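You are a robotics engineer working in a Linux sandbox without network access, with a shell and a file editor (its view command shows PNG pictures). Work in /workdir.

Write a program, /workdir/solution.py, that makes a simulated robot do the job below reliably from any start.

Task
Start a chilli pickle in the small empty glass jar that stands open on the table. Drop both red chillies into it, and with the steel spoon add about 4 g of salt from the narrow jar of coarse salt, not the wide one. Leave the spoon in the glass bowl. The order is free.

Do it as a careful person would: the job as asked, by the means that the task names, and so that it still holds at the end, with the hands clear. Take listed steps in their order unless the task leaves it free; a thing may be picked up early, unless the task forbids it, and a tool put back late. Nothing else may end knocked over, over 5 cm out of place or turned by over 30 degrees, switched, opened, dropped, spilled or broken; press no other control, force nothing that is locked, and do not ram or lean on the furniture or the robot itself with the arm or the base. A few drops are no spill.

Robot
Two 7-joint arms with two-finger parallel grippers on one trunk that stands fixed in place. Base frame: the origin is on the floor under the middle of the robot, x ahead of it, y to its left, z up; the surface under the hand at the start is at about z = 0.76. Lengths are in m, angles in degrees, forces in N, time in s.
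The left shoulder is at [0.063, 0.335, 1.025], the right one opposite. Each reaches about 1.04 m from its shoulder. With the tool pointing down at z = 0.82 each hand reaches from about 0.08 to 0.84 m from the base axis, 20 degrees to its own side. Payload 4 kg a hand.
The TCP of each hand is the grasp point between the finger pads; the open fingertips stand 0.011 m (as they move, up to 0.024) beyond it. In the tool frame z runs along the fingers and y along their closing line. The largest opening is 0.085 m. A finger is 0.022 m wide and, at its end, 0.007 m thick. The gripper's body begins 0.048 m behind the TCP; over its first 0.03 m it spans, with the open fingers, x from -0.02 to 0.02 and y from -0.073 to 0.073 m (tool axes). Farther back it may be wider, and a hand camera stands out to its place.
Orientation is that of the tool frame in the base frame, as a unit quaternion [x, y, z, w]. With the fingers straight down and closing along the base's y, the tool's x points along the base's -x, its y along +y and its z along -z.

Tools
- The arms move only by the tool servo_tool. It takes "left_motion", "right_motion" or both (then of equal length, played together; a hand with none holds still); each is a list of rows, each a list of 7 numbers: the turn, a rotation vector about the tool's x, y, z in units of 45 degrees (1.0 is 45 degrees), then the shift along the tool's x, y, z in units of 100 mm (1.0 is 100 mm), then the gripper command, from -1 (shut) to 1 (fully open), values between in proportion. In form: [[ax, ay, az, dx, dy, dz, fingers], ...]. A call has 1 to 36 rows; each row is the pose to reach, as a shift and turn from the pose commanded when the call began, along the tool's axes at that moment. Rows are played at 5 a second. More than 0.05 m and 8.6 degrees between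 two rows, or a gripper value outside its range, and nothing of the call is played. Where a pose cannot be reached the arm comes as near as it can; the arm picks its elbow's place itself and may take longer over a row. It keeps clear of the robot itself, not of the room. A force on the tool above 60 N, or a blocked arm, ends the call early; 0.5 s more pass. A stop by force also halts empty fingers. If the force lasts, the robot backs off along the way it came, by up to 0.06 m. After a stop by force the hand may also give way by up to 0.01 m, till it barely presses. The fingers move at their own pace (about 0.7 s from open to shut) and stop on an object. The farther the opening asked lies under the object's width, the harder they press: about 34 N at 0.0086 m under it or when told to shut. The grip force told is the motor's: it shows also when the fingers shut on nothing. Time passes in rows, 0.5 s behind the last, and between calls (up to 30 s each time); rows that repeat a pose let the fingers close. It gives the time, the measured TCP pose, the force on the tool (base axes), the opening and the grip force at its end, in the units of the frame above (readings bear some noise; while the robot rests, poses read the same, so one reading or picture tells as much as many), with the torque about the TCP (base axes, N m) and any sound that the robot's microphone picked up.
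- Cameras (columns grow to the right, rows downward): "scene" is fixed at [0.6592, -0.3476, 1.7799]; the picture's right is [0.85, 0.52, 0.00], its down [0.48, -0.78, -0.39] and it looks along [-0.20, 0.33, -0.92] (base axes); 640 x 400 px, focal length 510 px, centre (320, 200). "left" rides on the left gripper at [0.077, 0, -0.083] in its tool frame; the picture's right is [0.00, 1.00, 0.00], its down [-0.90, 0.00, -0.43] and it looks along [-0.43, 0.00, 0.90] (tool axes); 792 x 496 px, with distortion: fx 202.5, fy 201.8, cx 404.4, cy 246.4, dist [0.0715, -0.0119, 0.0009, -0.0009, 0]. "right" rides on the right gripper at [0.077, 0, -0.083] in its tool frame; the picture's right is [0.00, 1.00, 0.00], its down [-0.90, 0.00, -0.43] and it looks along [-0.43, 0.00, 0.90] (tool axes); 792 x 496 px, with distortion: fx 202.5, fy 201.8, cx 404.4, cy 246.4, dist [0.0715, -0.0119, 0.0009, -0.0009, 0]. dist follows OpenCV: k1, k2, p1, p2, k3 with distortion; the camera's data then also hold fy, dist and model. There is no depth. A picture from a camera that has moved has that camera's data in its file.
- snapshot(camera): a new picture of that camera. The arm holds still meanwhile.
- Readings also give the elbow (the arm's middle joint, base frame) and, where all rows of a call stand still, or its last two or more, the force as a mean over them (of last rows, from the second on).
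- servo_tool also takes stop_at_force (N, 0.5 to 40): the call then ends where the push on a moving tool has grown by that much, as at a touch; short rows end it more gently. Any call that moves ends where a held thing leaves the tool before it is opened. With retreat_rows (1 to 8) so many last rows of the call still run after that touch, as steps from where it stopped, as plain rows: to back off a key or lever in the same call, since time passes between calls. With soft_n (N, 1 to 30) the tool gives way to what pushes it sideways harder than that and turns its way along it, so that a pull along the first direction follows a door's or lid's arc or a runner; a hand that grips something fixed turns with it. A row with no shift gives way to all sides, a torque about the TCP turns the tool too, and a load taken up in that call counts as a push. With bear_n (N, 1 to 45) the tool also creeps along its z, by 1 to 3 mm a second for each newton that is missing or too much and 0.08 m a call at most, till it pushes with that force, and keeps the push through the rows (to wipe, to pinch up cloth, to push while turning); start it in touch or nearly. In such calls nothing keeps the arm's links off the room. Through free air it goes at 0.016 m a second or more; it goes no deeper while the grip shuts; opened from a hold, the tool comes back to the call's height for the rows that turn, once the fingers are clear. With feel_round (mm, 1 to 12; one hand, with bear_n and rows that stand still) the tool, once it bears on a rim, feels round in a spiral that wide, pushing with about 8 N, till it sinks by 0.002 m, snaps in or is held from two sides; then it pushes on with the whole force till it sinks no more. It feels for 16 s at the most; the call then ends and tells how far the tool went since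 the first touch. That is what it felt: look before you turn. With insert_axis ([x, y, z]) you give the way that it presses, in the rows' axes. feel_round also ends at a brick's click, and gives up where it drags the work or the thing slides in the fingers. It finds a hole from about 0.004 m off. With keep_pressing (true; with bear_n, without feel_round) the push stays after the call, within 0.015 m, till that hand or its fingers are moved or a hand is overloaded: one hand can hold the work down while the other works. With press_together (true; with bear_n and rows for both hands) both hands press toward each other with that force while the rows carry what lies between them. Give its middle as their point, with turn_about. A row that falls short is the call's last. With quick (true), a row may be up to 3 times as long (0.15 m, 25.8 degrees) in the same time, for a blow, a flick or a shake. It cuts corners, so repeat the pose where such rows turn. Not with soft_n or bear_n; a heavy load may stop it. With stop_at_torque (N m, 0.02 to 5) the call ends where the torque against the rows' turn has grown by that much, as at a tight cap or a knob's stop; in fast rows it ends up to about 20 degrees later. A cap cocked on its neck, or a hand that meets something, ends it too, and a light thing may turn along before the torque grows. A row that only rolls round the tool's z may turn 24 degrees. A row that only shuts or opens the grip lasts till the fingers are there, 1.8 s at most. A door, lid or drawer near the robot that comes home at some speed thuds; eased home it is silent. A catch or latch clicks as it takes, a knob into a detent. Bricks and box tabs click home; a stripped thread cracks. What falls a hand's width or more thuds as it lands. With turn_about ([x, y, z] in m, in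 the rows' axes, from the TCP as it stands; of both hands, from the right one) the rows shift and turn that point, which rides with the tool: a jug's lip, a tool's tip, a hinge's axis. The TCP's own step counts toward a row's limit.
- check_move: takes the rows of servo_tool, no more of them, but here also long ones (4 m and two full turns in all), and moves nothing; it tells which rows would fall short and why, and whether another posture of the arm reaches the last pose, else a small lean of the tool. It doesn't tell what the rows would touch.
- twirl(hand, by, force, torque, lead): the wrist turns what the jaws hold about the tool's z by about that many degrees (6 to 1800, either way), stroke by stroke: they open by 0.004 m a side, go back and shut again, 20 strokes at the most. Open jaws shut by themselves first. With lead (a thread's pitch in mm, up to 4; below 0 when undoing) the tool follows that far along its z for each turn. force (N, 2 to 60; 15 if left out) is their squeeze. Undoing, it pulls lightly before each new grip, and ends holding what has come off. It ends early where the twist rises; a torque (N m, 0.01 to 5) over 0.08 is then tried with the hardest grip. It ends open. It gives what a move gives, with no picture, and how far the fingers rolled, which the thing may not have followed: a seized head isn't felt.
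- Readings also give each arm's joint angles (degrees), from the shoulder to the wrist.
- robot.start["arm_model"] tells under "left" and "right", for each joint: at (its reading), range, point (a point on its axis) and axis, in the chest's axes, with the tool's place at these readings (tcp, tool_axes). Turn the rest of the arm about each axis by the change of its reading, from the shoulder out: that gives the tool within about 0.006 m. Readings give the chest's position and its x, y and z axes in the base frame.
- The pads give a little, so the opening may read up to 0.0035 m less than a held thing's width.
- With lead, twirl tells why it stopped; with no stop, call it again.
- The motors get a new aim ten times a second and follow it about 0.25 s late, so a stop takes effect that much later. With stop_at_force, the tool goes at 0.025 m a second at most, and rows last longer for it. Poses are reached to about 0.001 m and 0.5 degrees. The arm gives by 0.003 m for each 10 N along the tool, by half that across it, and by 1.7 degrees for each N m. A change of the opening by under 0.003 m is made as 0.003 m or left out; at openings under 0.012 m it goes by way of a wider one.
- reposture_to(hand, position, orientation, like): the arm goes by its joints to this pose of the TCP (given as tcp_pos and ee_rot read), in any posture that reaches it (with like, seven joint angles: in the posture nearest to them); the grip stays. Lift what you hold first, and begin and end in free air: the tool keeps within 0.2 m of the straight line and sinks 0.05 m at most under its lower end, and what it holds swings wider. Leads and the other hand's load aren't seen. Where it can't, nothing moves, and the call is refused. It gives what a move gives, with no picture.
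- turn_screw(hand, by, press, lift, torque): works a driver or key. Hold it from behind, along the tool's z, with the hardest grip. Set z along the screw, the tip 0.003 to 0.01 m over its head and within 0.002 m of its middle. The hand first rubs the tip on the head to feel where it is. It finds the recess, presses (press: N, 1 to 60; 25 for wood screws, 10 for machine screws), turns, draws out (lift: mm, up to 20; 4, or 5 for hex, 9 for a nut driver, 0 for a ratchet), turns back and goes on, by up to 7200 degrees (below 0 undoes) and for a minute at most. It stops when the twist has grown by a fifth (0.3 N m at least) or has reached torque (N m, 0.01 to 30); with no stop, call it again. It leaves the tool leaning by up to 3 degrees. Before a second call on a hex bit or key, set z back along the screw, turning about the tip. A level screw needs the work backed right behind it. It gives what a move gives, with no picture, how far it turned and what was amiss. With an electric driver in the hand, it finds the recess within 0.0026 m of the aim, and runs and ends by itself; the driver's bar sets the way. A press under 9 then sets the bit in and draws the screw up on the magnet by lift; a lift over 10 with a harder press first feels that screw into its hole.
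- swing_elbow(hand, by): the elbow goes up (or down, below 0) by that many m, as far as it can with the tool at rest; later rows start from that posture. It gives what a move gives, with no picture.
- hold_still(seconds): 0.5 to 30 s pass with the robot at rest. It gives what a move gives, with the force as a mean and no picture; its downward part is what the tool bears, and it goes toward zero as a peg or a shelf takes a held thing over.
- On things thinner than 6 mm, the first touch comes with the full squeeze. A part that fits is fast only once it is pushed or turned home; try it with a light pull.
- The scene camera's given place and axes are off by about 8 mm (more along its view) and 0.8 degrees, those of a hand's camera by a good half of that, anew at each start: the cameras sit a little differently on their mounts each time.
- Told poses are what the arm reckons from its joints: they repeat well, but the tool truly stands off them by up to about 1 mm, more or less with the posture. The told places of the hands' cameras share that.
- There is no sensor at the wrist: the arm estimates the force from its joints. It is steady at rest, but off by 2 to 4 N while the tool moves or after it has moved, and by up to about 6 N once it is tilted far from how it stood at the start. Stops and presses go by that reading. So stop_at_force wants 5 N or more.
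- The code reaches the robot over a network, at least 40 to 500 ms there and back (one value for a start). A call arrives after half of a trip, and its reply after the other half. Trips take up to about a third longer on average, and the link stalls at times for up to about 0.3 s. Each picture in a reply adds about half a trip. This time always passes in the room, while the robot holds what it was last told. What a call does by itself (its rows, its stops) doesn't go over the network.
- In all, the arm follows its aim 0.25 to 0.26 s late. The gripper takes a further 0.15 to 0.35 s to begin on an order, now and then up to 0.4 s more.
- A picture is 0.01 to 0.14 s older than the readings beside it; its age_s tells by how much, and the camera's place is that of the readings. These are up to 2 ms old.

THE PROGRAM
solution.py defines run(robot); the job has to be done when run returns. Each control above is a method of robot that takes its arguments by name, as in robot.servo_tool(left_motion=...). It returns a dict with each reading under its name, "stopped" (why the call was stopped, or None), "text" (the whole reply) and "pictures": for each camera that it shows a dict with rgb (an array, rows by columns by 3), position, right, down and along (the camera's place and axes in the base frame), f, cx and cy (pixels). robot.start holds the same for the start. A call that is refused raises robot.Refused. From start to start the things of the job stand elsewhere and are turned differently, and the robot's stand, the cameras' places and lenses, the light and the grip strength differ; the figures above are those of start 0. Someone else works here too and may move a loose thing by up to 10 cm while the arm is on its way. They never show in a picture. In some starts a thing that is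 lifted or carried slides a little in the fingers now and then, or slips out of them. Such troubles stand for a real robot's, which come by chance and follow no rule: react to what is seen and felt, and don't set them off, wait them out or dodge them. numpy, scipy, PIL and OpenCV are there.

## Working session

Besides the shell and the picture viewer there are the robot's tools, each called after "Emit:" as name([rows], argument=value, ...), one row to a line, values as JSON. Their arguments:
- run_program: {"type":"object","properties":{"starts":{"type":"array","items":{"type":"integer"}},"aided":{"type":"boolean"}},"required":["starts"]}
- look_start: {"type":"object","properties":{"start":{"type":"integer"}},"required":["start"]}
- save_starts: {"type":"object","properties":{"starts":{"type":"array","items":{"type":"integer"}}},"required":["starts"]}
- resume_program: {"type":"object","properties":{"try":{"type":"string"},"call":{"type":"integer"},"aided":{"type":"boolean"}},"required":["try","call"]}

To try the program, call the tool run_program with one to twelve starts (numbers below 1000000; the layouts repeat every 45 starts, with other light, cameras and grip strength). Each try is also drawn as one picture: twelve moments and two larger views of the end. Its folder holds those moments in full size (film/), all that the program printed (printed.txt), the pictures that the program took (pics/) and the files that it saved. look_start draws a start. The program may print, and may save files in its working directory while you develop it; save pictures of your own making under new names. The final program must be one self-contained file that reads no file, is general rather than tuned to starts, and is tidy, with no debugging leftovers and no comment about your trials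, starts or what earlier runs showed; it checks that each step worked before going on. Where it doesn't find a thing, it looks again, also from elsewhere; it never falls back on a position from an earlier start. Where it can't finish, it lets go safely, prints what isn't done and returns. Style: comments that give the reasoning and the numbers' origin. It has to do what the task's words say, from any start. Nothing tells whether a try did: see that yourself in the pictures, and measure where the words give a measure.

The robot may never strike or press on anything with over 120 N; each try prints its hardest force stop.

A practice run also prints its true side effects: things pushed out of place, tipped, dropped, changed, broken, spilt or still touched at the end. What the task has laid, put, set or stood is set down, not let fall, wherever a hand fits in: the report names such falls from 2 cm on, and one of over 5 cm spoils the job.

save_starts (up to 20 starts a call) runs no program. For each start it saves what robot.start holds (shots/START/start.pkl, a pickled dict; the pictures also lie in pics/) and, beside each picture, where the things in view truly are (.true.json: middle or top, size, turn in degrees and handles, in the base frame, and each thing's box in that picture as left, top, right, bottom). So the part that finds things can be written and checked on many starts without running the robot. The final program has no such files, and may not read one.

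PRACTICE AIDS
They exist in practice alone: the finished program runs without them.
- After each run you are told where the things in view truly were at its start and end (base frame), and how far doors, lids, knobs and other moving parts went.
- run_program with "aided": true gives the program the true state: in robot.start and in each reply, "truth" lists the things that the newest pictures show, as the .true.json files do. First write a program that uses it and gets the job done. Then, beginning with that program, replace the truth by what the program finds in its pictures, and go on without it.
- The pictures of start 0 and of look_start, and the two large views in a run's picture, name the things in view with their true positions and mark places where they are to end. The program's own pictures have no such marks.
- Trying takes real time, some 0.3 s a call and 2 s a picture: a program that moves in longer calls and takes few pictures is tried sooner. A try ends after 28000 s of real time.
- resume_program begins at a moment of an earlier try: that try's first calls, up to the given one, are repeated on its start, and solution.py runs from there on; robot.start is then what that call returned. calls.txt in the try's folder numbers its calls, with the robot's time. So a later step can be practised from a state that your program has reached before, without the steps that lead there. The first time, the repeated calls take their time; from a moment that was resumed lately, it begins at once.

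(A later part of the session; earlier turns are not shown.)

```bash
cd /workdir && cat src/48_salt.py src/47_jar.py src/60_job.py
```

```text
JAR_FLOOR = 0.768           # height of the grains on the floor of the standing jar


def disc(diameter):
    return cv2.getStructuringElement(cv2.MORPH_ELLIPSE, (diameter, diameter))


def salt_in_jar(picture, rim):
    """Grams on the jar's floor, seen from above. So little lies in one layer, and its grains are
    greyer and brighter than the cloth under the glass. In red the cloth is nearly even, so that
    colour gives the light that falls there."""
    grid = Grid.around(rim, 0.045, 0.00025)
    points = grid.points(JAR_FLOOR)
    floor = np.linalg.norm(points[..., :2] - rim[:2], axis=-1) < 0.0368
    bright = np.log(picture.sample(picture.rgb[..., 0].astype(np.float32), points) + 8)
    red = picture.sample(redness(picture), points)
    salt = red < -0.05
    for _ in range(3):
        cloth = np.float32(floor & (cv2.dilate(np.uint8(salt), disc(7)) == 0))
        over = bright - blur(bright * cloth, 24) / (blur(cloth, 24) + 1e-9)
        salt = (over - 0.75 * red > 0.27) | (red < -0.17)
    # Closing takes in the shaded facets; opening takes out the cloth's pale threads.
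    salt = cv2.morphologyEx(cv2.morphologyEx(np.uint8(salt & floor), cv2.MORPH_CLOSE, disc(3)), cv2.MORPH_OPEN, disc(7))
    if DEBUG: picture.mask = salt
    # A small grain covers 10 square mm. Those that lie alone tell how far this picture's blur moves all edges.
    cell = 1000 * grid.step
    areas = np.bincount(ndimage.label(salt)[0].ravel())[1:] * cell ** 2
    alone = areas[(6 < areas) & (areas < 20)]
    small = np.median(alone) if len(alone) > 3 else 10
    edge = cell * sum(cv2.arcLength(c, True) for c in cv2.findContours(salt, cv2.RETR_LIST, cv2.CHAIN_APPROX_NONE)[0])
    area = areas[areas > 0.62 * small].sum() - edge * (np.sqrt(small) - np.sqrt(10)) / np.sqrt(np.pi)
    return float(0.008 * area)          # 0.08 g for a small grain, 0.33 g for a big one of 43 square mm


def salt_on_spoon(picture, spoon, heaped):
    """Grams in the spoon's bowl, from close by, good to about a fifth. Bare steel is smooth but for
    one long highlight; only among grains do edges run two ways at once."""
    cell = 0.2
    middle = carry(spoon, (-0.005, 0, 0.148))
    facing = axes(middle - picture.eye, spoon[:3, 2])
    points = middle + (np.moveaxis(np.indices((260, 220)), 0, -1) - [130, 110]) @ facing[:, :2].T * cell / 1000
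    outline = np.zeros(picture.rgb.shape[:2], np.uint8)
    cv2.fillPoly(outline, [np.int32(np.rint(picture.project(carry(spoon, spoon_outline(0.12, 1, 0.001)[0]))))], 1)
    bowl = picture.sample(outline, points)
    inner = np.float32(cv2.erode(bowl, disc(13)))
    a, b = np.gradient(blur(np.log(picture.sample(picture.rgb.astype(np.float32).mean(2), points) + 70), 1.8))
    size = np.hypot(a, b)
    noise = np.percentile(np.abs(a - blur(a, 6))[40:110, 60:160], 60)       # the bowl's rear half is mostly bare
    a, b = (np.clip((size - 3 * noise - 0.001) / 0.006, 0, 1) * g / (size + 1e-9) * inner for g in (a, b))
    aa, bb, ab = (blur(g, 4.5) / (blur(inner, 4.5) + 1e-3) for g in (a * a, b * b, a * b))
    corners = (aa + bb) / 2 - np.hypot((aa - bb) / 2, ab)
    salt = ndimage.binary_fill_holes(cv2.morphologyEx(np.uint8(corners > 0.06) * bowl, cv2.MORPH_CLOSE, disc(15)))
    salt = cv2.erode(np.uint8(salt) | 1 - bowl, disc(7)) & bowl
    area = salt.sum() * cell ** 2
    if DEBUG: picture.mask, picture.points, picture.area = salt, points, area
    # The heap grows higher as it grows wider: 430 square mm weigh 4.9 g as scooped, 3.4 g once tipped level.
    return float(0.0038 * area + (1.75e-5 if heaped else 0.95e-5) * area ** 2)


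# The salt jar's frame: origin in the middle of its mouth, z up its axis, x away from the hand.
JAR_HEIGHT = 0.1225
# Seen from the hand that holds it, the glass draws dark lines along the rim, the far side of the
# neck's foot and the near side of the shoulder. Rows: radius, depth under the rim, from and to (degrees).
JAR_LINES = ((0.0303, 0, -180, 180), (0.029, 0.0145, -80, 80), (0.0362, 0.027, 125, 235))
JAR_RIM_EDGES = ((0.0313, 0, -180, 180), (0.028, 0, -180, 180))


def held_jar_poses(x):
    """Poses in the tool frame from rows of: the mouth (3) and the axis' lean back toward the hand."""
    poses = np.tile(np.eye(4), (len(x), 1, 1))
    poses[:, :3, :3] = Rotation.from_euler("Y", x[:, 3], degrees=True).as_matrix() @ axes([1, 0, 0], [0, 0, 1])
    poses[:, :3, 3] = x[:, :3]
    return poses


def fit_held_jar(picture, guess):
    """The jar's pose in the hand, from that hand's own picture, and how well it fits (up to 1)."""
    grey = np.log(picture.rgb.astype(np.float32).mean(2) + 10)
    dark = np.tanh((blur(grey, 6) - blur(grey, 1.8)) / 0.25)
    slope = np.dstack([cv2.Sobel(blur(grey, 1), cv2.CV_32F, a, b, scale=1 / 8) for a, b in ((1, 0), (0, 1))])

    def arcs(x, rows, ahead=0.0):
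        points = np.array([r * heading(np.linspace(a, b, 48) + ahead, np.zeros(48)).T - d * UP for r, d, a, b in rows])
        poses = (picture.tool @ held_jar_poses(x))[:, None]
        return points @ poses[..., :3, :3].swapaxes(-1, -2) + poses[..., None, :3, 3]

    def lines(x):
        return picture.sample(dark, arcs(x, JAR_LINES)).mean((1, 2))

    def edges(x):
        points = arcs(x, JAR_RIM_EDGES)
        run = picture.project(arcs(x, JAR_RIM_EDGES, 1.0)) - picture.project(points)
        run /= np.linalg.norm(run, axis=-1, keepdims=True)
        g = picture.sample(slope, points)
        across, along = np.abs(g[..., 0] * run[..., 1] - g[..., 1] * run[..., 0]), np.abs(np.sum(g * run, -1))
        return np.tanh((across - 2 * along) / 0.12).mean((1, 2))

    # A jar that slides turns about the pads, which lie at the TCP, and moves along its axis or out of them.
    lean = np.degrees(np.arctan2(-guess[2, 2], guess[0, 2]))
    trials = np.array([[*turn([0, 1, 0], more) @ (guess[:3, 3] + up * guess[:3, 2] + out * guess[:3, 0]), lean + more]
                       for more in np.arange(-16, 16.1, 1) for up in np.arange(-0.022, 0.0101, 0.001)
                       for out in np.arange(-0.006, 0.0061, 0.002)])
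    starts, rough = [[*guess[:3, 3], lean]], lines(trials)
    for _ in range(6):
        starts.append(trials[np.argmax(rough)])
        rough[np.all(np.abs(trials - starts[-1]) < [0.0015, 1, 0.0015, 2.5], 1)] = -1

    def score(x):
        return (edges(x) + lines(x)) / 2

    fits = [climb(score, start, [0.0007, 0.0007, 0.0007, 1.2], tries=120) for start in starts]
    fits = [climb(score, start, [0.0005, 0.0003, 0.0005, 1.0], tries=120) for start, _ in fits]
    best, fit = max(fits, key=lambda found: found[1])
    DEBUG('   held jar', best.round(4), round(fit, 2), [round(f, 2) for _, f in fits])
    return held_jar_poses(best[None])[0], fit


# ---------------------------------------------------------------- handling and looking

# Where the hands look from: position, azimuth and dip of the tool. The camera looks 25 degrees lower.
VIEWS = (("left", (0.48, 0.27, 1.04), -8, 56), ("right", (0.46, -0.22, 1.04), 15, 56),
         ("right", (0.68, -0.17, 1.02), 20, 42), ("left", (0.78, 0.25, 1.02), -12, 42))
MORE_VIEWS = (("left", (0.72, 0.45, 1.04), 20, 42), ("right", (0.70, -0.45, 1.04), -15, 42),
              ("right", (0.55, -0.10, 1.06), 35, 65), ("left", (0.55, 0.10, 1.06), -35, 65))
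NEAR_VIEWS = (("right", (0.42, -0.28, 1.05), 0, 70), ("left", (0.42, 0.08, 1.05), -20, 70))
REST = {"left": pose((0.52, 0.33, 1.05), axes(heading(0, 50), UP)),
        "right": pose((0.57, -0.28, 1.05), axes(heading(58, 15), UP))}


class Slipped(Exception):
    """A thing has left the fingers, or was never between them."""


def back(T, distance):
    return shifted(T, -distance * T[:3, 2])


class Worker(Hands):
    """Knows where the vessels stand and what the hands hold, and keeps checking both."""

    def __init__(self, robot):
        super().__init__(robot)
        self.pictures = [self.picture(h, robot.start) for h in HANDS]
        self.places = {}                        # middle of each vessel's rim
        self.held = {h: None for h in HANDS}
        self.in_hand = {}                       # pose of the held thing in the tool frame
        self.bulk = {}                          # balls round it, in its own frame
        self.width = {}                         # opening that the fingers read on it
        self.on_spoon = 0.0                     # grams of salt

    def go(self, hand, *poses, **options):
        arrived = self.move(hand, *poses, **options)
        self.feel(hand, arrived)
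        if not arrived:
            raise GiveUp("the %s hand was stopped (%s)" % (hand, self.stop))

    def go_best(self, hand, options, opening=None, make_room=True, **more):
        """Where there is no way, the other hand may be what bars it."""
        try:
            index = self.reach(hand, options, None if self.held[hand] else opening, **more)
        except GiveUp as reason:
            DEBUG('   BARRED', hand, reason, self.stop)
            self.feel(hand, False)
            if not make_room or gap(self.aim[OTHER[hand]], REST[OTHER[hand]])[0] < 0.01:
                raise
            self.rest(OTHER[hand], make_room=False)
            return self.go_best(hand, options, opening, False, **more)
        self.feel(hand, True)
        return index

    def feel(self, hand, arrived):
        """Fingers that have lost their thing shut further."""
        if self.held[hand] and not arrived:
            self.now = self.robot.hold_still(seconds=1.0)
        for h in HANDS:
            if self.held[h] and (self.opening(h) < 0.35 * self.width[h] or h == hand and "left the tool" in (self.stop or "")):
                name = self.held[h]
                self.release(h, self.width[h] + 0.02)
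                raise Slipped("the %s slipped out of the %s hand" % (name, h))

    def grasp(self, hand, name, widths, in_hand, balls):
        """Shuts the fingers; balls (x, y, z, radius) give the thing's bulk in its own frame."""
        before, width = self.opening(hand), self.fingers(hand, 0.0)
        DEBUG('   grasp', hand, name, width, self.now[hand + '_finger_force'], self.now[hand + '_contact_force'], self.now['time_s'])
        if not widths[0] <= width <= widths[1]:
            self.fingers(hand, before)
            self.go(hand, back(self.aim[hand], 0.06), step=0.02)
            raise Slipped("the %s hand did not get hold of the %s" % (hand, name))
        self.held[hand], self.width[hand], self.bulk[hand] = name, width, balls
        self.hold(hand, in_hand)

    def hold(self, hand, in_hand):
        self.in_hand[hand] = in_hand
        self.load[hand] = [(*carry(in_hand, ball[:3]), ball[3]) for ball in self.bulk[hand]]

    def release(self, hand, opening):
        self.held[hand], self.load[hand] = None, []
        self.fingers(hand, opening)

    def holding(self, hand, thing):
        """The tool pose that has the held thing at this pose."""
        return thing @ inverse(self.in_hand[hand])

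    def rise(self, hand):
        """Straight up, till the hand is over the jars; at full stretch it has to draw in, too."""
        here = self.aim[hand]
        if here[2, 3] < 0.95:
            inward = unit((self.arms[hand].shoulder - here[:3, 3]) * [1, 1, 0])
            ends = [shifted(here, (0.96 - here[2, 3]) * UP + more * inward) for more in (0, 0.03, 0.08)]
            short = self.arms[hand].follow(np.tile(self.joints(hand), (3, 1)), [line(here, end) for end in ends])[1].max(1)
            self.go(hand, ends[int(np.argmin(np.maximum(short, 0.002)))], step=0.025)

    def rest(self, hand, make_room=True):
        """Aside and high up. A hand that would spill salt on the way stays where it is."""
        if self.held[hand] != "salt jar" and not (self.held[hand] == "spoon" and self.on_spoon):
            self.rise(hand)
            self.go_best(hand, [(0, [REST[hand] @ BY_THE_FACES if self.held[hand] == "spoon" else REST[hand]])], 0.085, make_room)

    def insist(self, step):
        """A step starts from what it sees and holds, so after a mishap it is simply begun again:
        up to eight times after a slip, twice after anything else."""
        patience = 8
        while True:
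            try:
                return step()
            except (Slipped, GiveUp, self.robot.Refused) as mishap:
                DEBUG('MISHAP', mishap, self.now['time_s'], self.stop, [self.tool(h)[:3, 3].round(3) for h in HANDS])
                patience -= 1 if isinstance(mishap, Slipped) else 3
                if patience < 0:
                    raise GiveUp(mishap)
                print("Trying again: %s." % mishap)

    def look_from(self, views):
        """Pictures from those of the views that a free hand can get to."""
        pictures = []
        for hand, position, azimuth, dip in views:
            options = [(100 * more, [pose(position + more * UP, axes(heading(azimuth, dip), UP))]) for more in (0, 0.05)]
            if not self.held[hand] and self.rank(hand, options, 0.085, HANDS):
                self.go_best(hand, options, opening=0.085)
                pictures.append(self.picture(hand))
        return pictures

    def note(self, name, place):
        self.places[name] = place
        self.room.glass[name] = (place[0], place[1], RIMS[name][2], RIMS[name][1] + 0.001)
        self.room.clear(place, RIMS[name][2] + 0.03)

    def place(self, name):
        if name not in self.places:
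            raise GiveUp("the %s was not found" % name)
        return self.places[name]

    def survey(self):
        """Looks over the table, sets the cameras right and finds the three vessels."""
        for views in (VIEWS, MORE_VIEWS):
            self.pictures += self.look_from(views)
            calibrate(self.pictures[-8:], self.mounts)
            self.room.survey(self.pictures)
            for name in ("salt jar", "glass bowl", "empty jar"):
                others = [place for other, place in self.places.items() if other != name]
                place, score = find_vessel(self.pictures, name, *WORKTOP, others)
                DEBUG(name, place.round(4), round(score, 2))
                if score > 0.27:
                    self.note(name, place)
            if len(self.places) == 3:
                return

    def view(self, hand):
        """A picture in which what the hand holds is known to hide the room."""
        picture = self.picture(hand)
        picture.cover = [(*carry(picture.tool, ball[:3]), ball[3]) for ball in self.load[hand]]
        return picture

    def still_there(self, name, hand):
        """Checks a vessel's place and makes it more exact. One that is off by over 4 mm may be on the
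        move, so two looks have to agree. The flatter the view, the less of the rim shows, and a ring just
        where it is expected needs less proof. Returns the last picture, or None if the vessel is gone."""
        for _ in range(4):
            picture, last = self.view(hand), self.places[name]
            place, score = find_vessel([picture], name, last, 0.012)
            same = np.linalg.norm(place - last) < 0.004
            DEBUG('   check', name, place.round(4), (place - last).round(4), round(score, 2), 'dip', round(dip_of(last - picture.eye)), TRUTH(name))
            if score < np.interp(dip_of(last - picture.eye), (25, 45), (0.2, 0.27)) * (0.8 if same else 1):
                return None
            self.note(name, place)
            if same:
                return picture
        return None

    def find_again(self, name, hand):
        """A vessel is not where it was: it may have been moved by up to 0.1 m. The hand goes to the spots
        that show that patch best, and does not turn, so that it spills nothing. One picture can mistake
        a ring at another height for the rim; two from 9 cm apart cannot."""
        self.rise(hand)
        last, picture = self.places[name], self.view(hand)
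        others = [place for other, place in self.places.items() if other != name and other in self.room.glass]
        offsets = np.arange(-0.36, 0.37, 0.04)
        spots = np.array([[last[0] + x, last[1] + y, z] for x in offsets for y in offsets for z in (0.98, 1.04, 1.10)])
        patch = np.vstack([circle(last, radius, n=12) for radius in (0.04, 0.09, 0.13)]) - (spots - picture.tool[:3, 3])[:, None]
        merit = np.mean(picture.shows(patch) * np.minimum(1, 0.0015 / picture.grain(patch)) ** 2, 1)
        merit -= 0.4 * np.linalg.norm(spots - picture.tool[:3, 3], axis=1)
        grid, pictures, scores = Grid.around(last, 0.28, 0.002), [], []
        away = np.linalg.norm(grid.points(last[2]) - last, axis=-1)
        for reach in (0, 0.13, 0.13, 0.21, 0.21):
            order = np.argsort(-merit)[:120]
            ways = [line(self.aim[hand], pose(spot, self.aim[hand][:3, :3]), 0.025) for spot in spots[order]]
            postures = self.arms[hand].follow(np.tile(self.joints(hand), (len(ways), 1)), ways)
            best = int(np.argmin(self.costs(hand, *postures, self.opening(hand), (name,)) / 100 - merit[order]))
            if self.can(hand, ways[best][-1:], (name,)):
                self.go(hand, ways[best][-1], step=0.025)
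            merit[np.linalg.norm(spots - spots[order[best]], axis=1) < 0.09] = -1
            pictures.append(self.view(hand))
            scores.append(ndimage.maximum_filter(vessel_scores(pictures[-1:], name, grid, others), 4))
            cell, score = peak(np.sort(scores, 0)[-2:].min(0) * (away < reach))
            DEBUG('   again', name, grid.at(cell, 0).round(4), round(score, 2), TRUTH(name))
            if score > 0.24:
                return self.note(name, find_vessel(pictures, name, grid.at(cell, 0), 0.008)[0])
        raise GiveUp("the %s is not to be seen" % name)

    def come_to(self, hand, name, options_for, closer=0, **more):
        """Goes to the first pose of the best option for that vessel, and on by so many more, and makes
        sure at both that the vessel has not been moved meanwhile. Returns the option's index and the
        last picture."""
        for _ in range(4):
            index = self.go_best(hand, options_for(self.place(name)), **more)
            picture = self.still_there(name, hand)
            if picture and closer:
                self.go(hand, *options_for(self.places[name])[index][1][1:closer + 1], step=0.02, swing=5)
                picture = self.still_there(name, hand)
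            if picture:
                return index, picture
            self.find_again(name, hand)
        raise GiveUp("the %s does not stay in its place" % name)
```

```bash
cd /workdir && cat src/70_salt.py
```

```text
# ---------------------------------------------------------------- the salt

SALT_WANTED = 4.0
SPOON_BALLS = [(0, 0, z, 0.008) for z in (0.06, 0.08, 0.1)] + [(-0.004, 0, z, 0.017) for z in (0.128, 0.153)]
JAR_TILT = 75               # the salt heaps at about 45 degrees, so it gathers at the low wall and stays in
JAR_ROLL = 50               # about the jar's axis, which brings the left camera over its mouth
UPRIGHT, DRAWN_BACK, JUST_SHORT, OVER_SPOON = range(4)      # the jar's poses at the place of scooping
SHOW = (0.018, 0.006, -10)  # where in the salt jar's mouth the spoon is shown to the left camera
GRAMS_PER_DEPTH = 500       # each mm that the spoon goes further into the heap loads half a gram


def spoon_at(place, azimuth, dip, roll=0.0):
    """Pose of the spoon with its tip at that place."""
    R = axes(heading(azimuth, dip), UP) @ turn([0, 0, 1], roll)
    return pose(place - R @ SPOON_TIP, R)


def spoon_in_jar(jar, depth, low, slant, roll=0.0):
    """Pose of the spoon in the tilted jar: its tip so deep under the rim and so far from the axis
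    toward the low wall, its handle steeper than the axis by slant."""
    axis = jar[:3, 2]
    down = -unit(UP - axis * axis[2])
    return spoon_at(jar[:3, 3] - depth * axis + low * down, azimuth_of(-axis), dip_of(-axis) + slant, roll)


def from_behind(spoon):
    """The right hand looks with its camera on top, rolls, and takes the handle's last 40 mm by its flat
    faces. It closes 2 mm high and 1.5 degrees flatter, so it lifts the spoon and doesn't lever it on the rim."""
    in_line = spoon @ pose((0.002, 0, 0.017), turn([0, 1, 0], 1.5))
    grip = in_line @ BY_THE_FACES
    return [shifted(back(in_line, 0.075), 0.02 * UP), back(grip, 0.05), grip, shifted(back(grip, 0.01), 0.09 * UP)]


class Salter(Worker):
    """The salt lies 90 mm down in a jar with a mouth of 56 mm, where a spoon can't be levelled. So the
    left hand tilts that jar toward the spoon in the right hand."""

    def __init__(self, robot):
        super().__init__(robot)
        self.salt = 0.0             # grams in the pickle jar
        self.heap = 0.0655          # depth under the tilted jar's rim at which the spoon meets salt
        self.home = None            # pose in which the salt jar stood
        self.station = None         # its poses for scooping
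        self.jar_fit = 0.34         # least score at which the jar is taken as seen in the hand
        self.spoon = None           # pose of the spoon in the glass bowl, as long as that is known

    # -- the spoon

    def see_spoon(self, pictures):
        spoon, fit = find_leaning_spoon(pictures, self.place("glass bowl"))
        self.spoon = spoon if fit > 0.22 else None
        for along in (0, 0.03) * (fit > 0.22):
            self.room.clear(carry(spoon, (0, 0, along)), 0.035)
        return self.spoon is not None

    def look_for_spoon(self):
        """The free hands look into the glass bowl, then again from elsewhere."""
        for hand in HANDS:
            self.rise(hand)
        for more, dip in ((0, 50), (35, 35)):
            pictures = []
            for hand in (h for h in HANDS if not self.held[h]):
                def options(bowl):
                    toward = azimuth_of(bowl - self.arms[hand].shoulder) + more * (1 if hand == "right" else -1)
                    return [(abs(aside) / 20 + far * 10 + steeper / 5, [pose(bowl - far * z, axes(z, UP))])
                            for aside in (0, -20, 20) for steeper in (0, 20) for far in (0.2, 0.26)
                            for z in [heading(toward + aside, dip + steeper)]]

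                pictures.append(self.come_to(hand, "glass bowl", options, opening=0.085)[1])
                if self.see_spoon(pictures):
                    return
                self.rest(hand)
        raise GiveUp("the spoon is not to be seen in the glass bowl")

    def spoon_still_there(self, hand):
        """A last look before the fingers go to the handle."""
        picture = self.still_there("glass bowl", hand)
        if not picture:
            self.spoon = None
            self.find_again("glass bowl", hand)
        return bool(picture) and self.see_spoon([picture])

    def turn_spoon(self, turns):
        """The left hand pinches the handle from above and turns the spoon round in its bowl by one
        of these (penalty, degrees)."""
        def keys(by, dip, side, swing):
            outward = azimuth_of(-self.spoon[:3, 2])
            z = heading(outward, dip)
            grip = pose(carry(self.spoon, (0, 0, 0.029)) - 0.014 * z, axes(z, side * heading(outward, dip - 90)))
            steps = np.linspace(0, by, 1 + int(np.ceil(abs(by) / swing)))
            arc = [swung(shifted(grip, 0.012 * UP), self.places["glass bowl"], UP, step) for step in steps]
            view = shifted(back(grip, 0.08), 0.02 * UP - 0.07 * heading(outward) * (side > 0))     # the bowl clear of the fingers
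            return [view, back(grip, 0.06), grip, *arc, shifted(arc[-1], -0.0115 * UP), shifted(back(arc[-1], 0.05), 0.04 * UP)]

        ways = [(penalty + abs(dip - 70) / 10 + (side < 0), (by, dip, side))
                for penalty, by in turns for dip in (50, 60, 70, 85) for side in (1, -1)]
        index = self.go_best("left", [(p, keys(*way, 30)) for p, way in ways], opening=0.085, skip=("glass bowl",))
        planned = self.spoon
        if not self.spoon_still_there("left") or gap(planned, self.spoon)[0] > 0.025:
            return
        _, over, grip, *arc, down, away = keys(*ways[index][1], 7.5)
        spoon, self.spoon = self.spoon, None
        self.go("left", over, opening=0.036, step=0.015)
        self.go("left", grip, step=0.015)
        self.grasp("left", "spoon", (0.009, 0.016), inverse(grip) @ spoon, [])
        self.go("left", arc[0], step=0.006)
        self.go("left", *arc[1:], swing=8)
        self.go("left", down, step=0.004)
        self.release("left", 0.036)
        self.go("left", away)
        self.spoon = swung(spoon, self.places["glass bowl"], UP, ways[index][1][0])

    def take_spoon(self):
        """The scoop needs the spoon in line with the right hand. Where its handle points away from
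        that hand, the left one turns it first."""
        for _ in range(7):
            if self.spoon is None:
                self.look_for_spoon()
            bowl = self.places["glass bowl"]
            off = wrap(azimuth_of(self.arms["right"].shoulder - bowl) - azimuth_of(-self.spoon[:3, 2]))
            turns = [0] + [wrap(off + more) for more in range(-45, 46, 15)]
            options = [(abs(wrap(by - off)) / 15, from_behind(swung(self.spoon, bowl, UP, by))) for by in turns]
            ranked = self.rank("right", options, 0.036, ("glass bowl", "left"))
            if not ranked:
                raise GiveUp("the right hand cannot get at the spoon")
            costs = {turns[index]: cost for cost, index, _ in ranked[::-1]}
            if costs.get(0, np.inf) > ranked[0][0] + 8:
                good = sorted(costs, key=costs.get)[:3]
                whole = [(costs[by] + abs(by + more) / 90, by + more) for by in good for more in (0, -360 * np.sign(by))]
                partly = [(30, part * by) for _, by in whole[:2] for part in (0.35, 0.6)]
                self.make_way("right", bowl)
                self.turn_spoon(whole + partly)
                continue
            self.make_way("left", bowl)
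            planned = self.spoon
            self.go_best("right", [(0, from_behind(planned))], opening=0.036, skip=("glass bowl",))
            if self.spoon_still_there("right") and gap(planned, self.spoon)[0] < 0.025:
                spoon, self.spoon = self.spoon, None
                _, near, grip, up = from_behind(spoon)
                self.go("right", near, grip, step=0.015, swing=8.2)
                self.grasp("right", "spoon", (0.0008, 0.004), pose((0, 0, -0.017)) @ inverse(BY_THE_FACES), SPOON_BALLS)
                self.on_spoon = 0.0
                return self.go("right", up, step=0.02)
        raise GiveUp("the spoon could not be taken")

    def make_way(self, hand, place):
        if np.linalg.norm(self.aim[hand][:3, 3] - place) < 0.27 and gap(self.aim[hand], REST[hand])[0] > 0.01:
            self.rest(hand)

    def see_held_spoon(self, picture):
        """The handle slides and turns between the pads now and then. Returns whether they still have
        25 mm of it, and it still lies along them."""
        for more in (0, 12, -12, 24, -24):
            guess = swung(self.in_hand["right"], np.array([0, 0, 0.01]), [0, 1, 0], more)
            seen, fit = fit_held_spoon(picture, self.tool("right"), guess)
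            if fit > (0.3 if more else 0.22):
                self.hold("right", seen)
                break
        held = self.in_hand["right"]
        return held[2, 3] < 0 and abs(carry(held, (0, 0, 0.025))[0]) < 0.009 and held[2, 2] > np.cos(np.radians(13))

    def show_spoon(self):
        """The right camera cannot see the spoon past its own finger, so the free left hand looks at it."""
        self.rise("right")
        self.go_best("right", [(0, [self.holding("right", spoon_at(np.array([0.64, 0.03, 1.0]), 75, 5))])])
        self.rise("left")
        return all([self.see_held_spoon(picture) for picture in self.look_from([("left", (0.60, 0.04, 1.07), -10, 45)])])

    def lay_spoon_down(self):
        """Leans the spoon in the glass bowl, 1 mm over where it will rest and with its tip 4 mm short of
        the far wall, so that it doesn't push the bowl."""
        def options(bowl):
            toward = azimuth_of(self.arms["right"].shoulder - bowl)
            rests = leaning(bowl, np.array([[toward + more, 0, SPOON_OVERHANG + 0.004, 0.001] for more in range(-45, 46, 15)]))
            grips = [self.holding("right", rest) for rest in rests]
            return [(abs(k - 3), [shifted(back(grip, 0.01), 0.09 * UP), shifted(grip, 0.015 * UP), grip, back(grip, 0.055),
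                                  from_behind(rest)[0]]) for k, (grip, rest) in enumerate(zip(grips, rests))]

        self.show_spoon()
        self.rest("left")
        index, _ = self.come_to("right", "glass bowl", options, skip=("glass bowl",))
        _, near, grip, *away = options(self.places["glass bowl"])[index][1]
        self.go("right", near, step=0.02)
        self.go("right", grip, step=0.005)
        self.release("right", 0.036)
        self.go("right", *away, step=0.025, swing=8.2)
        self.spoon_still_there("right")

    # -- the salt jar

    def take_salt_jar(self):
        """From the side and low down, near its centre of mass, where the 3.5 N of its weight cannot
        turn it between the pads. The palm stays just clear of the glass."""
        def options(rim):
            toward = azimuth_of(rim - self.arms["left"].shoulder)
            found = []
            for more, dip, rise in itertools.product(range(-60, 61, 12), (20, 26), (0.0, 0.05)):
                short = 0.002 if dip == 20 else 0.0055
                grip = pose([*rim[:2], TABLE + 0.052] - short * heading(toward + more), axes(heading(toward + more, dip), UP))
                held = inverse(pose([*rim[:2], TABLE + JAR_HEIGHT], axes(UP, grip[:3, 2]))) @ grip
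                found.append((abs(more) / 25 + (dip - 20) / 2 + rise * 10,
                              [shifted(back(grip, 0.095), (0.015 + rise) * UP), shifted(back(grip, 0.055), rise / 2 * UP),
                               grip, shifted(grip, 0.14 * UP), *[jar @ held for jar in self.station_at(0.62, 0.18, 0)]]))
            return found

        self.rise("left")
        index, _ = self.come_to("left", "salt jar", options, closer=1, opening=0.085, skip=("salt jar",))
        _, near, grip, up, *_ = options(self.places["salt jar"])[index][1]
        self.go("left", near, grip, step=0.015)
        self.home = pose([*self.places["salt jar"][:2], TABLE + JAR_HEIGHT], axes(UP, grip[:3, 2]))
        self.grasp("left", "salt jar", (0.069, 0.079), inverse(grip) @ self.home, [(0, 0, -0.085, 0.04), (0, 0, -0.03, 0.04)])
        self.station = None
        self.room.glass.pop("salt jar", None)
        self.go("left", up, step=0.02)

    def see_held_jar(self):
        """Whether the jar shows where it should be in the hand. In poor light the score is lower
        throughout, so the same low score is not doubted twice."""
        seen, fit = fit_held_jar(self.picture("left"), self.in_hand["left"])
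        if fit < self.jar_fit or abs(self.opening("left") - self.width["left"]) > 0.004:
            self.jar_fit = min(self.jar_fit, max(0.85 * fit, 0.24))
            return False
        self.hold("left", seen)
        return True

    def jar_sits_well(self):
        """A jar that has slid far would lead the spoon's handle against the left camera."""
        if not self.see_held_jar():
            return False
        camera = carry(inverse(self.in_hand["left"]), (0.077, 0, -0.083))
        DEBUG('   camera in jar frame', camera.round(4))
        return camera[0] < -0.035 and camera[2] < 0.05

    def jar_stage(self):
        return int(np.argmin([np.dot(gap(self.aim["left"], self.holding("left", jar)), (1, 0.003)) for jar in self.station]))

    def move_jar(self, stage):
        """Along the station's poses, from the one that the jar is nearest to."""
        keys, now = [self.holding("left", jar) for jar in self.station], self.jar_stage()
        way = keys[now + 1:stage + 1] if stage > now else keys[stage:now][::-1]
        self.go("left", *way or [keys[stage]], step=0.02, swing=6)

    def part_hands(self):
        """The jar draws back from the spoon, which first comes to the middle of its mouth."""
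        if self.held["left"] and self.station and self.jar_stage() > DRAWN_BACK:
            if self.held["right"] and gap(self.aim["right"], *self.in_jar(self.station[-1], SHOW))[0] > 0.005:
                self.go("right", *self.in_jar(self.station[-1], SHOW), step=0.01, swing=5)
            self.move_jar(DRAWN_BACK)

    def put_salt_jar_back(self):
        """To the place and the turn that it had. It is lowered till the table takes it: the last 8 mm
        by feel, or the last 90 where it may hang lower in the hand than it did."""
        if self.station:
            self.move_jar(UPRIGHT)
            self.station = None
            self.go_best("left", [(0, [self.holding("left", shifted(self.home, 0.15 * UP))])], steady=True)
        sure = self.see_held_jar()
        self.go("left", self.holding("left", shifted(self.home, 0.09 * UP)), step=0.025)
        if sure:
            self.go("left", self.holding("left", shifted(self.home, 0.025 * UP)), step=0.025)
            self.see_held_jar()
            self.go("left", self.holding("left", shifted(self.home, 0.006 * UP)), step=0.008)
        self.move("left", self.holding("left", shifted(self.home, -0.002 * UP)), step=0.002 if sure else 0.004, stop_at_force=8)
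        DEBUG('   set down', sure, self.now['stopped'], (self.tool('left') @ self.in_hand['left'])[:3, 3] - self.home[:3, 3], self.now['left_contact_force'])
        self.release("left", 0.085)
        self.note("salt jar", self.home[:3, 3])
        here = self.aim["left"]
        self.go("left", back(here, 0.055), shifted(back(here, 0.095), 0.065 * UP), step=0.02)
        self.still_there("salt jar", "left")

    # -- scooping

    def station_at(self, x, y, more):
        """Poses of the jar at a place for scooping: upright, tilted but drawn back, and in two steps
        pushed over the spoon. It tilts toward the right hand."""
        middle = np.array([x, y, 1.01])
        forward = azimuth_of(middle - self.arms["left"].shoulder) + more
        upright = pose(middle + 0.06 * UP, axes(UP, heading(forward)))
        tilted = swung(upright, middle, heading(forward), JAR_TILT)
        tilted = swung(tilted, middle, tilted[:3, 2], -JAR_ROLL)
        away = 0.13 * heading(forward + 90)
        return shifted(upright, away), shifted(tilted, away), back(tilted, 0.027), tilted

    def in_jar(self, jar, *keys):
        return [self.holding("right", spoon_in_jar(jar, *key)) for key in keys]

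    def scoop_keys(self, jar, depth):
        """The tip slides along the low wall, 4 mm over the glass, and rises out of the heap."""
        return self.in_jar(jar, (0.045, 0.016, 15), (0.058, 0.0295, 15), (depth, 0.0295, 15),
                           (depth - 0.002, 0.012, 0), (0.068, -0.004, -10), SHOW)

    def shed_keys(self, jar, roll):
        return self.in_jar(jar, (0.068, 0, -5), (0.068, 0, -5, -roll), (0.068, 0, -5), SHOW)

    def work_keys(self, jar):
        return self.in_jar(jar, SHOW) + self.scoop_keys(jar, 0.08) + self.shed_keys(jar, 60)

    def go_to_station(self):
        """The place where both arms move most freely, and that leaves the pickle jar clear."""
        stations = [self.station_at(*at) for at in itertools.product((0.54, 0.62, 0.70), (0.08, 0.16, 0.24), (-15, 0, 15))]
        target = self.places["empty jar"]
        costs = np.array([50.0 * max(0, 0.2 - np.linalg.norm((jars[1][:3, 3] - target)[:2])) for jars in stations])
        for hand, options in (("left", [[self.holding("left", jar) for jar in jars] for jars in stations]),
                              ("right", [self.work_keys(jars[-1]) for jars in stations])):
            paths = [route([self.aim[hand]] + keys, 0.04, 12) for keys in options]
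            postures = self.arms[hand].follow(np.tile(self.joints(hand), (len(paths), 1)), paths)
            costs += self.costs(hand, *postures, self.opening(hand), HANDS)
        DEBUG('   stations', np.sort(costs)[:6].round(1), stations[np.argmin(costs)][-1][:3, 3].round(2), round(azimuth_of(stations[np.argmin(costs)][0][:3, 0])))
        if costs.min() >= 100:
            raise GiveUp("the two hands have no place to work together")
        self.station = stations[np.argmin(costs)]
        self.go("left", *[self.holding("left", jar) for jar in self.station[:2]], swing=6)

    def bring_spoon(self):
        """The spoon waits where the jar's mouth will come. The jar stops just short of it, where the left
        camera sees the spoon's point. Returns whether the spoon still lies well in the hand."""
        keys = self.work_keys(self.station[-1])
        if not self.can("right", keys):
            self.go_best("right", [(0, [REST["right"] @ BY_THE_FACES] + keys)])
        self.go("right", keys[0])
        self.raise_elbow("right")
        self.move_jar(JUST_SHORT)
        if not self.see_held_spoon(self.picture("left")):
            return False
        self.go("right", *self.in_jar(self.station[-1], SHOW))
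        self.move_jar(OVER_SPOON)
        return True

    def weigh_by_eye(self, heaped):
        picture = self.picture("left")
        self.see_held_spoon(picture)
        grams = salt_on_spoon(picture, self.tool("right") @ self.in_hand["right"], heaped)
        DEBUG('   LOAD', heaped, round(grams, 2), self.now['time_s'])
        return grams

    def fill_spoon(self, least, most):
        """Scoops deeper while there is too little, and tips some back while there is too much. A spoon
        rolled by 42 degrees keeps about 3 g, at 54 next to nothing."""
        jar, aim = self.station[-1], (least + most) / 2 if most < 2 else 0.85 * most
        load, roll = self.weigh_by_eye(False), 0
        for remaining in range(10)[::-1]:
            if load < least and remaining > 1:
                depth = float(np.clip(self.heap + (aim - load / 2) / GRAMS_PER_DEPTH, 0.061, 0.081))
                keys = self.scoop_keys(jar, depth)
                way = route([self.aim["right"]] + keys[:2], 0.012, 6) + route(keys[1:5], 0.006, 5) + line(*keys[4:], 0.012)
                if not self.play("right", way):
                    self.feel("right", False)
                    self.go("right", *keys[3:], step=0.006, swing=5)
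                before, load, roll = load, self.weigh_by_eye(True), 0
                self.heap = depth - (load - before / 2) / GRAMS_PER_DEPTH + 0.001 * (load < before + 0.1)
                DEBUG('   scooped', round(depth, 4), 'heap', round(self.heap, 4))
            elif load > most:
                roll = max(roll + 3, np.interp(aim, (0.4, 1.5, 3.0, 4.0), (51, 47, 42, 38))) if remaining else 70
                self.go("right", *self.shed_keys(jar, roll), step=0.017, swing=7.5)
                load = self.weigh_by_eye(False)
                DEBUG('   shed', roll)
            else:
                break
        self.on_spoon = load

    # -- into the pickle jar

    def dump_options(self, rim):
        """The spoon first tips its point up, so that the salt rolls back to its middle. Then it goes down into
        the jar as it tips forward, its point 7 mm from the far wall and its handle 4 mm over the near rim: the
        grains slide off 30 to 60 mm deep. From the rim's height they would hit the floor hard enough to jolt
        the jar along. Rows: the tip's place ahead of, left of and over the mouth's middle; dip; roll."""
        found = []
        toward = azimuth_of(rim - self.arms["right"].shoulder)
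        for more, steep, lifted in itertools.product(range(-15, 76, 15), (52, 44, 36), (-16, -6, 5)):
            half, full = (0.003 - 0.0605 * np.tan(np.radians(dip)) for dip in (15 + steep / 2, steep))
            rows = ((0.06, 0.03, 0.125 - 0.003 * lifted, lifted, 0), (0.06, 0.03, 0.11, 5, 0), (0.022, 0, 0.013, 7, 0),
                    (0.024, 0, -0.005, 15, 0), (0.025, 0, -0.018, 23, 0), (0.029, 0, -0.032, 30, 0),
                    (0.030, 0, half, 15 + steep / 2, 0), (0.030, 0, full, steep, 0),
                    (0.025, 0, full + 0.015, steep, -35), (0.023, 0, full + 0.018, steep, -70), (0.018, 0, 0.03, steep, -70))
            level = axes(UP, heading(toward + more))
            keys = [spoon_at(rim + level @ place, toward + more, dip, roll) for *place, dip, roll in rows]
            found.append((abs(more - 40) / 25 + (52 - steep) / 3 + (lifted + 16) / 3, [self.holding("right", key) for key in keys]))
        return found

    def empty_spoon(self):
        index, _ = self.come_to("right", "empty jar", self.dump_options, closer=1, skip=("empty jar",),
                                steady=True, step=0.025, swing=5)
        _, _, over, *inside, out = self.dump_options(self.places["empty jar"])[index][1]
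        self.go("right", *line(self.aim["right"], over, 0.02), *route([over] + inside, 0.022, 8.2), *line(inside[-1], out, 0.02), swing=8.3)
        before, load = self.salt, self.on_spoon
        self.salt, self.on_spoon = before + load, 0.0
        counted = self.count_salt()
        if counted is not None:
            # Glare or a hidden corner can spoil a count, so it may only correct the estimate so far.
            self.salt = float(np.clip(counted, before + 0.55 * load - 0.3, before + 1.45 * load + 0.3))
        DEBUG('   SALT load %.2f counted %s total %.2f' % (load, counted, self.salt), self.now['time_s'])

    def top_views(self, rim):
        """Poses from which the right camera sees the jar's whole floor through its mouth, past the fingers."""
        toward = azimuth_of(rim - self.arms["right"].shoulder)
        mount = inverse(self.pictures[1].tool) @ self.pictures[1].place()
        found = []
        for more, (dip, roll), side, z in itertools.product(range(-30, 61, 15), ((33, 62), (42, 70)), (-1, 1), (1.0, 1.04, 1.09)):
            R = axes(heading(toward + more, dip), UP) @ turn([0, 0, 1], side * roll)
            eye = np.array([*rim[:2], z]) - 0.012 * heading(toward + more)
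            found.append((abs(more - 20) / 30 + (z - 1) * 60, [pose(eye - R @ mount[:3, 3], R)]))
        return found

    def count_salt(self):
        """Grams in the pickle jar, or None where the camera cannot be brought over it. From more than
        22 mm off its axis the neck hides part of the floor."""
        for _ in range(2):
            try:
                self.go_best("right", self.top_views(self.places["empty jar"]), steady=True)
            except GiveUp:
                return None
            TAG('count')
            picture = self.view("right")
            place, score = find_vessel([picture], "empty jar", self.places["empty jar"], 0.04)
            DEBUG('   top view', place.round(4), round(score, 2), TRUTH('empty jar'))
            if score < 0.35:
                self.find_again("empty jar", "right")
                continue
            self.note("empty jar", place)
            if np.linalg.norm((picture.eye - place)[:2]) < 0.022:
                return salt_in_jar(picture, place)
        return None

    def add_salt(self):
        """Salt can't be taken out again, and the amount on the spoon is known less well than that in the
        jar. So the first spoonful is a little short, and smaller ones make up for what is counted."""
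        self.place("empty jar"), self.place("salt jar")
        for _ in range(40):
            self.part_hands()
            missing = SALT_WANTED - self.salt
            if missing < 0.45:
                return
            if not self.held["right"]:
                self.return_salt_jar()
                self.take_spoon()
                if not self.show_spoon():
                    self.lay_spoon_down()
            elif self.on_spoon:
                self.empty_spoon()
            elif not self.held["left"]:
                self.rest("right")
                self.take_salt_jar()
            elif not self.jar_sits_well():
                self.return_salt_jar()
            elif not self.station:
                self.go_to_station()
            elif self.bring_spoon():
                self.fill_spoon(0.62 * missing if missing > 2.5 else max(missing - 0.3, 0.15), 0.91 * missing + 0.35)
            else:
                self.return_salt_jar()
                self.lay_spoon_down()
        raise GiveUp("only about %.1f g are in the jar" % self.salt)

    def return_salt_jar(self):
        if self.held["left"] == "salt jar":
            self.part_hands()
            self.rest("right")
            self.put_salt_jar_back()
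            self.rise("left")

    def return_spoon(self):
        if self.held["right"] == "spoon":
            self.lay_spoon_down()
        if self.spoon is None:
            self.look_for_spoon()
```

```bash
cd /workdir && cat src/80_chillies.py src/90_run.py dev/debug.py dev/build.sh
```

```text
# ---------------------------------------------------------------- the chillies

POD_BALLS = [(x, 0, 0, 0.008) for x in (-0.05, -0.035, -0.02, 0.02, 0.035, 0.05)]     # the stalk may be at either end
FINGERTIP = 0.024           # beyond the TCP, with the fingers nearly shut


def pinch(pod, side, pitch, lean):
    """The fingertips either side of a lying pod, their lowest corner 0.5 mm over the table. The tool
    stands upright with its x along the pod, or is pitched along it and leant across it to reach further."""
    R = axes(-UP, side * pod[:3, 0]) @ turn([0, 1, 0], pitch) @ turn([1, 0, 0], lean)
    height = TABLE + 0.0005 - FINGERTIP * R[2, 2] + 0.011 * abs(R[2, 0]) + 0.012 * abs(R[2, 1])
    across = -0.008 * min(1, pitch / 20)
    along = (pod[2, 3] - height - across * R[2, 0]) / R[2, 2]
    return pose(pod[:3, 3] - R @ [across, 0, along], R)


def pinch_keys(grip):
    """From 0.11 m back the whole pod shows beyond the fingers."""
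    return [back(grip, 0.11), back(grip, 0.022), grip, shifted(back(grip, 0.06), 0.07 * UP)]


class Job(Salter):
    def __init__(self, robot):
        super().__init__(robot)
        self.pods = []              # last known poses of the red chillies on the table
        self.pods_in = 0
        self.red = 0.0              # area of red that has shown in the jar

    def look_around(self):
        self.survey()
        self.pods = find_chillies(self.pictures, Grid.around(*WORKTOP, 0.002))[:2]
        if "glass bowl" in self.places:
            self.see_spoon(self.pictures)

    def chillies_outside(self, pictures, grid):
        """A pod that is in the jar shows through the glass, so the jar is blanked out."""
        x, y, _ = self.place("empty jar")
        for picture in pictures:
            picture.cover = picture.cover + [(x, y, z, 0.046) for z in (0.78, 0.81, 0.84)]
        return find_chillies(pictures, grid)

    def search_chillies(self):
        for hand in HANDS:
            self.rise(hand)
        pictures = []
        for views in (NEAR_VIEWS, VIEWS, MORE_VIEWS):
            pictures += self.look_from(views)
            self.pods = self.chillies_outside(pictures, Grid.around(*WORKTOP, 0.002))[:2 - self.pods_in]
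            if self.pods:
                return
        raise GiveUp("no further red chilli is to be seen")

    def drop_options(self, hand, rim, in_hand):
        """The hand lies nearly level, so that the pod hangs into the mouth. Its lower end, up to 58 mm from
        the fingers, leans back toward the hand and stays 9 mm inside the glass; the fingers keep 7 mm over it.
        Right over the jar the hand hides it, so it comes by a place beside it."""
        pitch = abs(dip_of(UP * in_hand[2, 0] + heading(0) * abs(in_hand[0, 0])))
        toward, side = azimuth_of(rim - self.arms[hand].shoulder), 1 if hand == "left" else -1
        found = []
        for more, dip in itertools.product(range(-75, 76, 15), (-5, 5, 15, 25, 33)):
            if 5 <= dip + pitch <= 46:
                ahead = max(0, 0.058 * np.sin(np.radians(dip + pitch)) - 0.022)
                height = max(0.006, 0.019 + in_hand[0, 3] - (0.0315 + ahead) * np.tan(np.radians(dip)))
                R = axes(heading(toward + more, dip), UP)
                drop = pose(rim + ahead * heading(toward + more) + height * UP - R @ in_hand[:3, 3], R)
                over = shifted(drop, 0.062 * UP)
                beside = shifted(over, 0.012 * UP - 0.05 * heading(toward + more) + side * 0.065 * heading(toward + more + 90))
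                found.append((abs(more) / 30 + abs(dip + pitch - 25) / 5, [beside, over, drop, shifted(back(drop, 0.04), 0.08 * UP)]))
        return found

    def drop_cost(self, hand, in_hand):
        drops = self.rank(hand, self.drop_options(hand, self.place("empty jar"), in_hand), 0.01, HANDS + ("empty jar",))
        return drops[0][0] if drops else 1000

    def plan_pinch(self, pod):
        """The best hand for that pod and its ways of pinching it as (penalty, way), or None."""
        self.room.open_up(pod[:3, 3], 0.14)
        plans = []
        for hand in (h for h in HANDS if not self.held[h]):
            ways = list(itertools.product((1, -1), (0, 15, 28, 40), (0, -15, 15)))
            options = [(way[1] / 2 + abs(way[2]), pinch_keys(pinch(pod, *way))) for way in ways]
            ranked = self.rank(hand, options, 0.036, HANDS)
            if ranked:
                best, far = ways[ranked[0][1]], np.linalg.norm(pod[:3, 3] - self.arms[hand].shoulder)
                plans.append((ranked[0][0] + 20 * far + self.drop_cost(hand, inverse(pinch(pod, *best)) @ pod), hand,
                              [(penalty, way) for (penalty, _), way in zip(options, ways) if way[1] <= best[1]]))
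        DEBUG('   pinch plans', [(round(p[0], 1), p[1]) for p in plans])
        return min(plans, key=lambda plan: plan[0])[1:] if plans else None

    def pick_chilli(self, hand, ways):
        """Takes the first of the known pods. Where that turns out to lie elsewhere, it only notes where."""
        pod = self.pods.pop(0)
        self.rise(hand)
        self.rest(OTHER[hand])
        index = self.go_best(hand, [(penalty, pinch_keys(pinch(pod, *way))) for penalty, way in ways], opening=0.036)
        TAG('pod')
        seen = self.chillies_outside([self.view(hand)], Grid.around(pod[:3, 3], 0.17, 0.001))
        seen = [p for p in seen if all(gap(p, known)[0] > 0.025 for known in self.pods)]
        DEBUG('   pod', pod[:3, 3].round(4), [p[:3, 3].round(4) for p in seen], ways[index], TRUTH('chilli'))
        if not seen:
            return
        seen = min(seen, key=lambda p: gap(p, pod)[0])
        if seen[:3, 0] @ pod[:3, 0] < 0:
            seen = seen @ pose(rotation=turn(UP, 180))
        if gap(seen, pod)[0] > 0.02 or gap(seen, pod)[1] > 20:
            return self.pods.insert(0, seen)
        _, near, grip, up = pinch_keys(pinch(seen, *ways[index][1]))
        self.go(hand, near, step=0.025)
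        self.move(hand, grip, step=0.005, stop_at_force=12)
        try:
            self.grasp(hand, "chilli", (0.003, 0.015), inverse(grip) @ seen, POD_BALLS)
            self.go(hand, up, step=0.02)
        except Slipped:
            self.pods.insert(0, seen)       # it lies about where it was; the next look tells where
            raise

    def drop_chilli(self, hand):
        def options(rim):
            return self.drop_options(hand, rim, self.in_hand[hand])

        self.rise(hand)
        index, _ = self.come_to(hand, "empty jar", options, closer=2, skip=("empty jar",))
        *_, drop, away = options(self.places["empty jar"])[index][1]
        self.go(hand, drop)
        self.release(hand, 0.028)
        self.go(hand, away, step=0.02)
        self.fingers(hand, 0.085)
        self.pods_in += self.chilli_went_in(hand)

    def chilli_went_in(self, hand):
        """More red shows in the jar (a pod adds 200 square mm or more), and no pod lies beside it.
        One pod can hide the other, so the hand looks from up to three places."""
        start = self.aim[hand]
        for aside in (0, 0.05, -0.05):
            spot = start @ pose((0, aside, 0))
            if aside and self.can(hand, [spot]):
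                self.go(hand, spot)
            TAG('dropped')
            picture = self.still_there("empty jar", hand)
            if not picture:
                self.find_again("empty jar", hand)
                picture = self.view(hand)
            red = red_in_jar(picture, self.places["empty jar"])
            beside = [pod for pod in self.chillies_outside([picture], Grid.around(self.places["empty jar"], 0.17, 0.001))
                      if all(gap(pod, known)[0] > 0.025 for known in self.pods)]
            DEBUG('   dropped', len(beside), round(red * 1e6), TRUTH('chilli'))
            self.pods += beside[:1]
            if beside or red > self.red + 0.00012:
                break
        self.red = max(self.red, red)
        return not beside and self.red > 0.00012

    def lay_chilli_down(self, hand):
        """On free cloth in the middle, where the other hand can take it."""
        self.rise(hand)
        points = self.room.grid.points(TABLE + POD_RADIUS)
        free = self.room.cloth.copy()
        for x, y, radius, _ in [*self.room.glass.values(), *[(*pod[:2, 3], 0.05, 0) for pod in self.pods]]:
            free &= np.hypot(points[..., 0] - x, points[..., 1] - y) > radius
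        room = np.minimum(ndimage.distance_transform_edt(free) * self.room.grid.step, 0.1)
        spot = self.room.grid.at(peak(room - 0.1 * np.hypot(points[..., 0] - 0.45, points[..., 1]))[0], TABLE + POD_RADIUS)
        pods = [pose(spot, axes(UP, heading(azimuth))) for azimuth in range(0, 360, 20)]
        options = [(0, pinch_keys(shifted(self.holding(hand, pod), 0.001 * UP))) for pod in pods]
        index = self.go_best(hand, options)
        _, near, down, up = options[index][1]
        self.go(hand, near, step=0.025)
        self.move(hand, down, step=0.005, stop_at_force=10)
        self.release(hand, 0.03)
        self.pods.insert(0, pods[index])
        self.go(hand, up, step=0.025)

    def add_chillies(self):
        out_of_reach = 0
        for _ in range(20):
            hand = next((h for h in HANDS if self.held[h] == "chilli"), None)
            if self.pods_in == 2:
                return
            if hand and self.drop_cost(hand, self.in_hand[hand]) < 1000:
                self.drop_chilli(hand)
            elif hand:
                self.lay_chilli_down(hand)
            elif not self.pods:
                self.search_chillies()
            elif plan := self.plan_pinch(self.pods[0]):
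                self.pick_chilli(*plan)
            elif (out_of_reach := out_of_reach + 1) < len(self.pods) + 1:
                self.pods.append(self.pods.pop(0))
            else:
                raise GiveUp("%d out of reach" % len(self.pods))
        raise GiveUp("only %d got into the jar" % self.pods_in)

    def let_go(self):
        """Whatever has gone wrong, nothing stays in the hands and they end clear of the things."""
        for hand in HANDS:
            if self.held[hand] == "chilli":
                self.lay_chilli_down(hand)
            self.rest(hand)


def run(robot):
    """The salt goes in first, while the jar's floor is bare and the grains on it can be counted."""
    job = Job(robot)
    steps = (("look over the table", job.look_around), ("add the salt", job.add_salt),
             ("put the salt jar back", job.return_salt_jar), ("leave the spoon in the glass bowl", job.return_spoon),
             ("drop both red chillies in", job.add_chillies), ("clear the hands", job.let_go))
    for text, step in steps:
        try:
            job.insist(step)
        except GiveUp as reason:
            print("Not done: %s (%s)." % (text, reason))
        DEBUG('STEP', text, job.now['time_s'])
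    print("In the jar: about %.1f g of salt and %d red chillies." % (job.salt, job.pods_in))

import pickle as _pickle
_last = {}
def DEBUG(*a):
    np.set_printoptions(suppress=True, linewidth=200)
    with open('log.txt', 'a') as f: print(*a, file=f)
def TRUTH(name):
    return [t['centre'] for t in _last.get('truth') or [] if t['name'] == name]
def _picture(self, camera, reply=None, _plain=Hands.picture):
    import sys
    reply = reply or self.robot.snapshot(camera=camera)
    p = _plain(self, camera, reply); _last['truth'] = reply.get('truth'); n = _last['n'] = _last.get('n', -1) + 1
    chain = []; f = sys._getframe(1)
    while f and len(chain) < 4: chain.append(f.f_code.co_name); f = f.f_back
    meta = dict(name=camera, told=p.told, mount=p.mount.copy(), opening=p.opening, tools={h: self.tool(h) for h in HANDS}, in_hand=dict(getattr(self, 'in_hand', {})),
                load=dict(self.load), places=dict(getattr(self, 'places', {})), truth=_last['truth'], chain=chain, tag=_last.pop('tag', ''), time=self.now['time_s'])
    _last.setdefault('metas', []).append(meta)
    with open('metas.pkl', 'wb') as f: _pickle.dump(_last['metas'], f)
    DEBUG('      pic', n, camera, self.now['time_s'], meta['tag'], chain[:3])
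    return p
Hands.picture = _picture
def TAG(t): _last['tag'] = t
class _Logged:
    def __init__(s, robot, hands): s.r, s.h, s.start, s.Refused = robot, hands, robot.start, robot.Refused
    def __getattr__(s, name):
        def call(**k):
            import sys
            r = getattr(s.r, name)(**k)
            if name != 'snapshot':
                hs = [h for h in HANDS if h + '_motion' in k or k.get('hand') == h] or HANDS
                chain = []; f = sys._getframe(1)
                while f and len(chain) < 6: chain.append(f.f_code.co_name); f = f.f_back
                with open('moves.txt', 'a') as f:
                    print(r['time_s'], name, [c for c in chain if c not in ('play', 'move', 'go')][:3], *[(h, len(k.get(h + '_motion', [])), r[h + '_tcp_pos'], np.round(r[h + '_joint angles']).astype(int).tolist(), r[h + '_gripper_width'], r[h + '_contact_force']) for h in hs],
                          r['stopped'], [l for l in r['text'].split('\n') if not l.startswith(('left_', 'right_', 'time_s', 'chest', 'truth'))], file=f)
            return r
        return call
def _init(self, robot, _plain=Hands.__init__): _plain(self, _Logged(robot, self))
Hands.__init__ = _init
#!/bin/bash
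# build.sh [exp file] : solution.py = src/*.py + debug + experiment
cd /workdir; cat src/*.py dev/debug.py $1 > solution.py; python3 -m py_compile solution.py && wc -l solution.py
```

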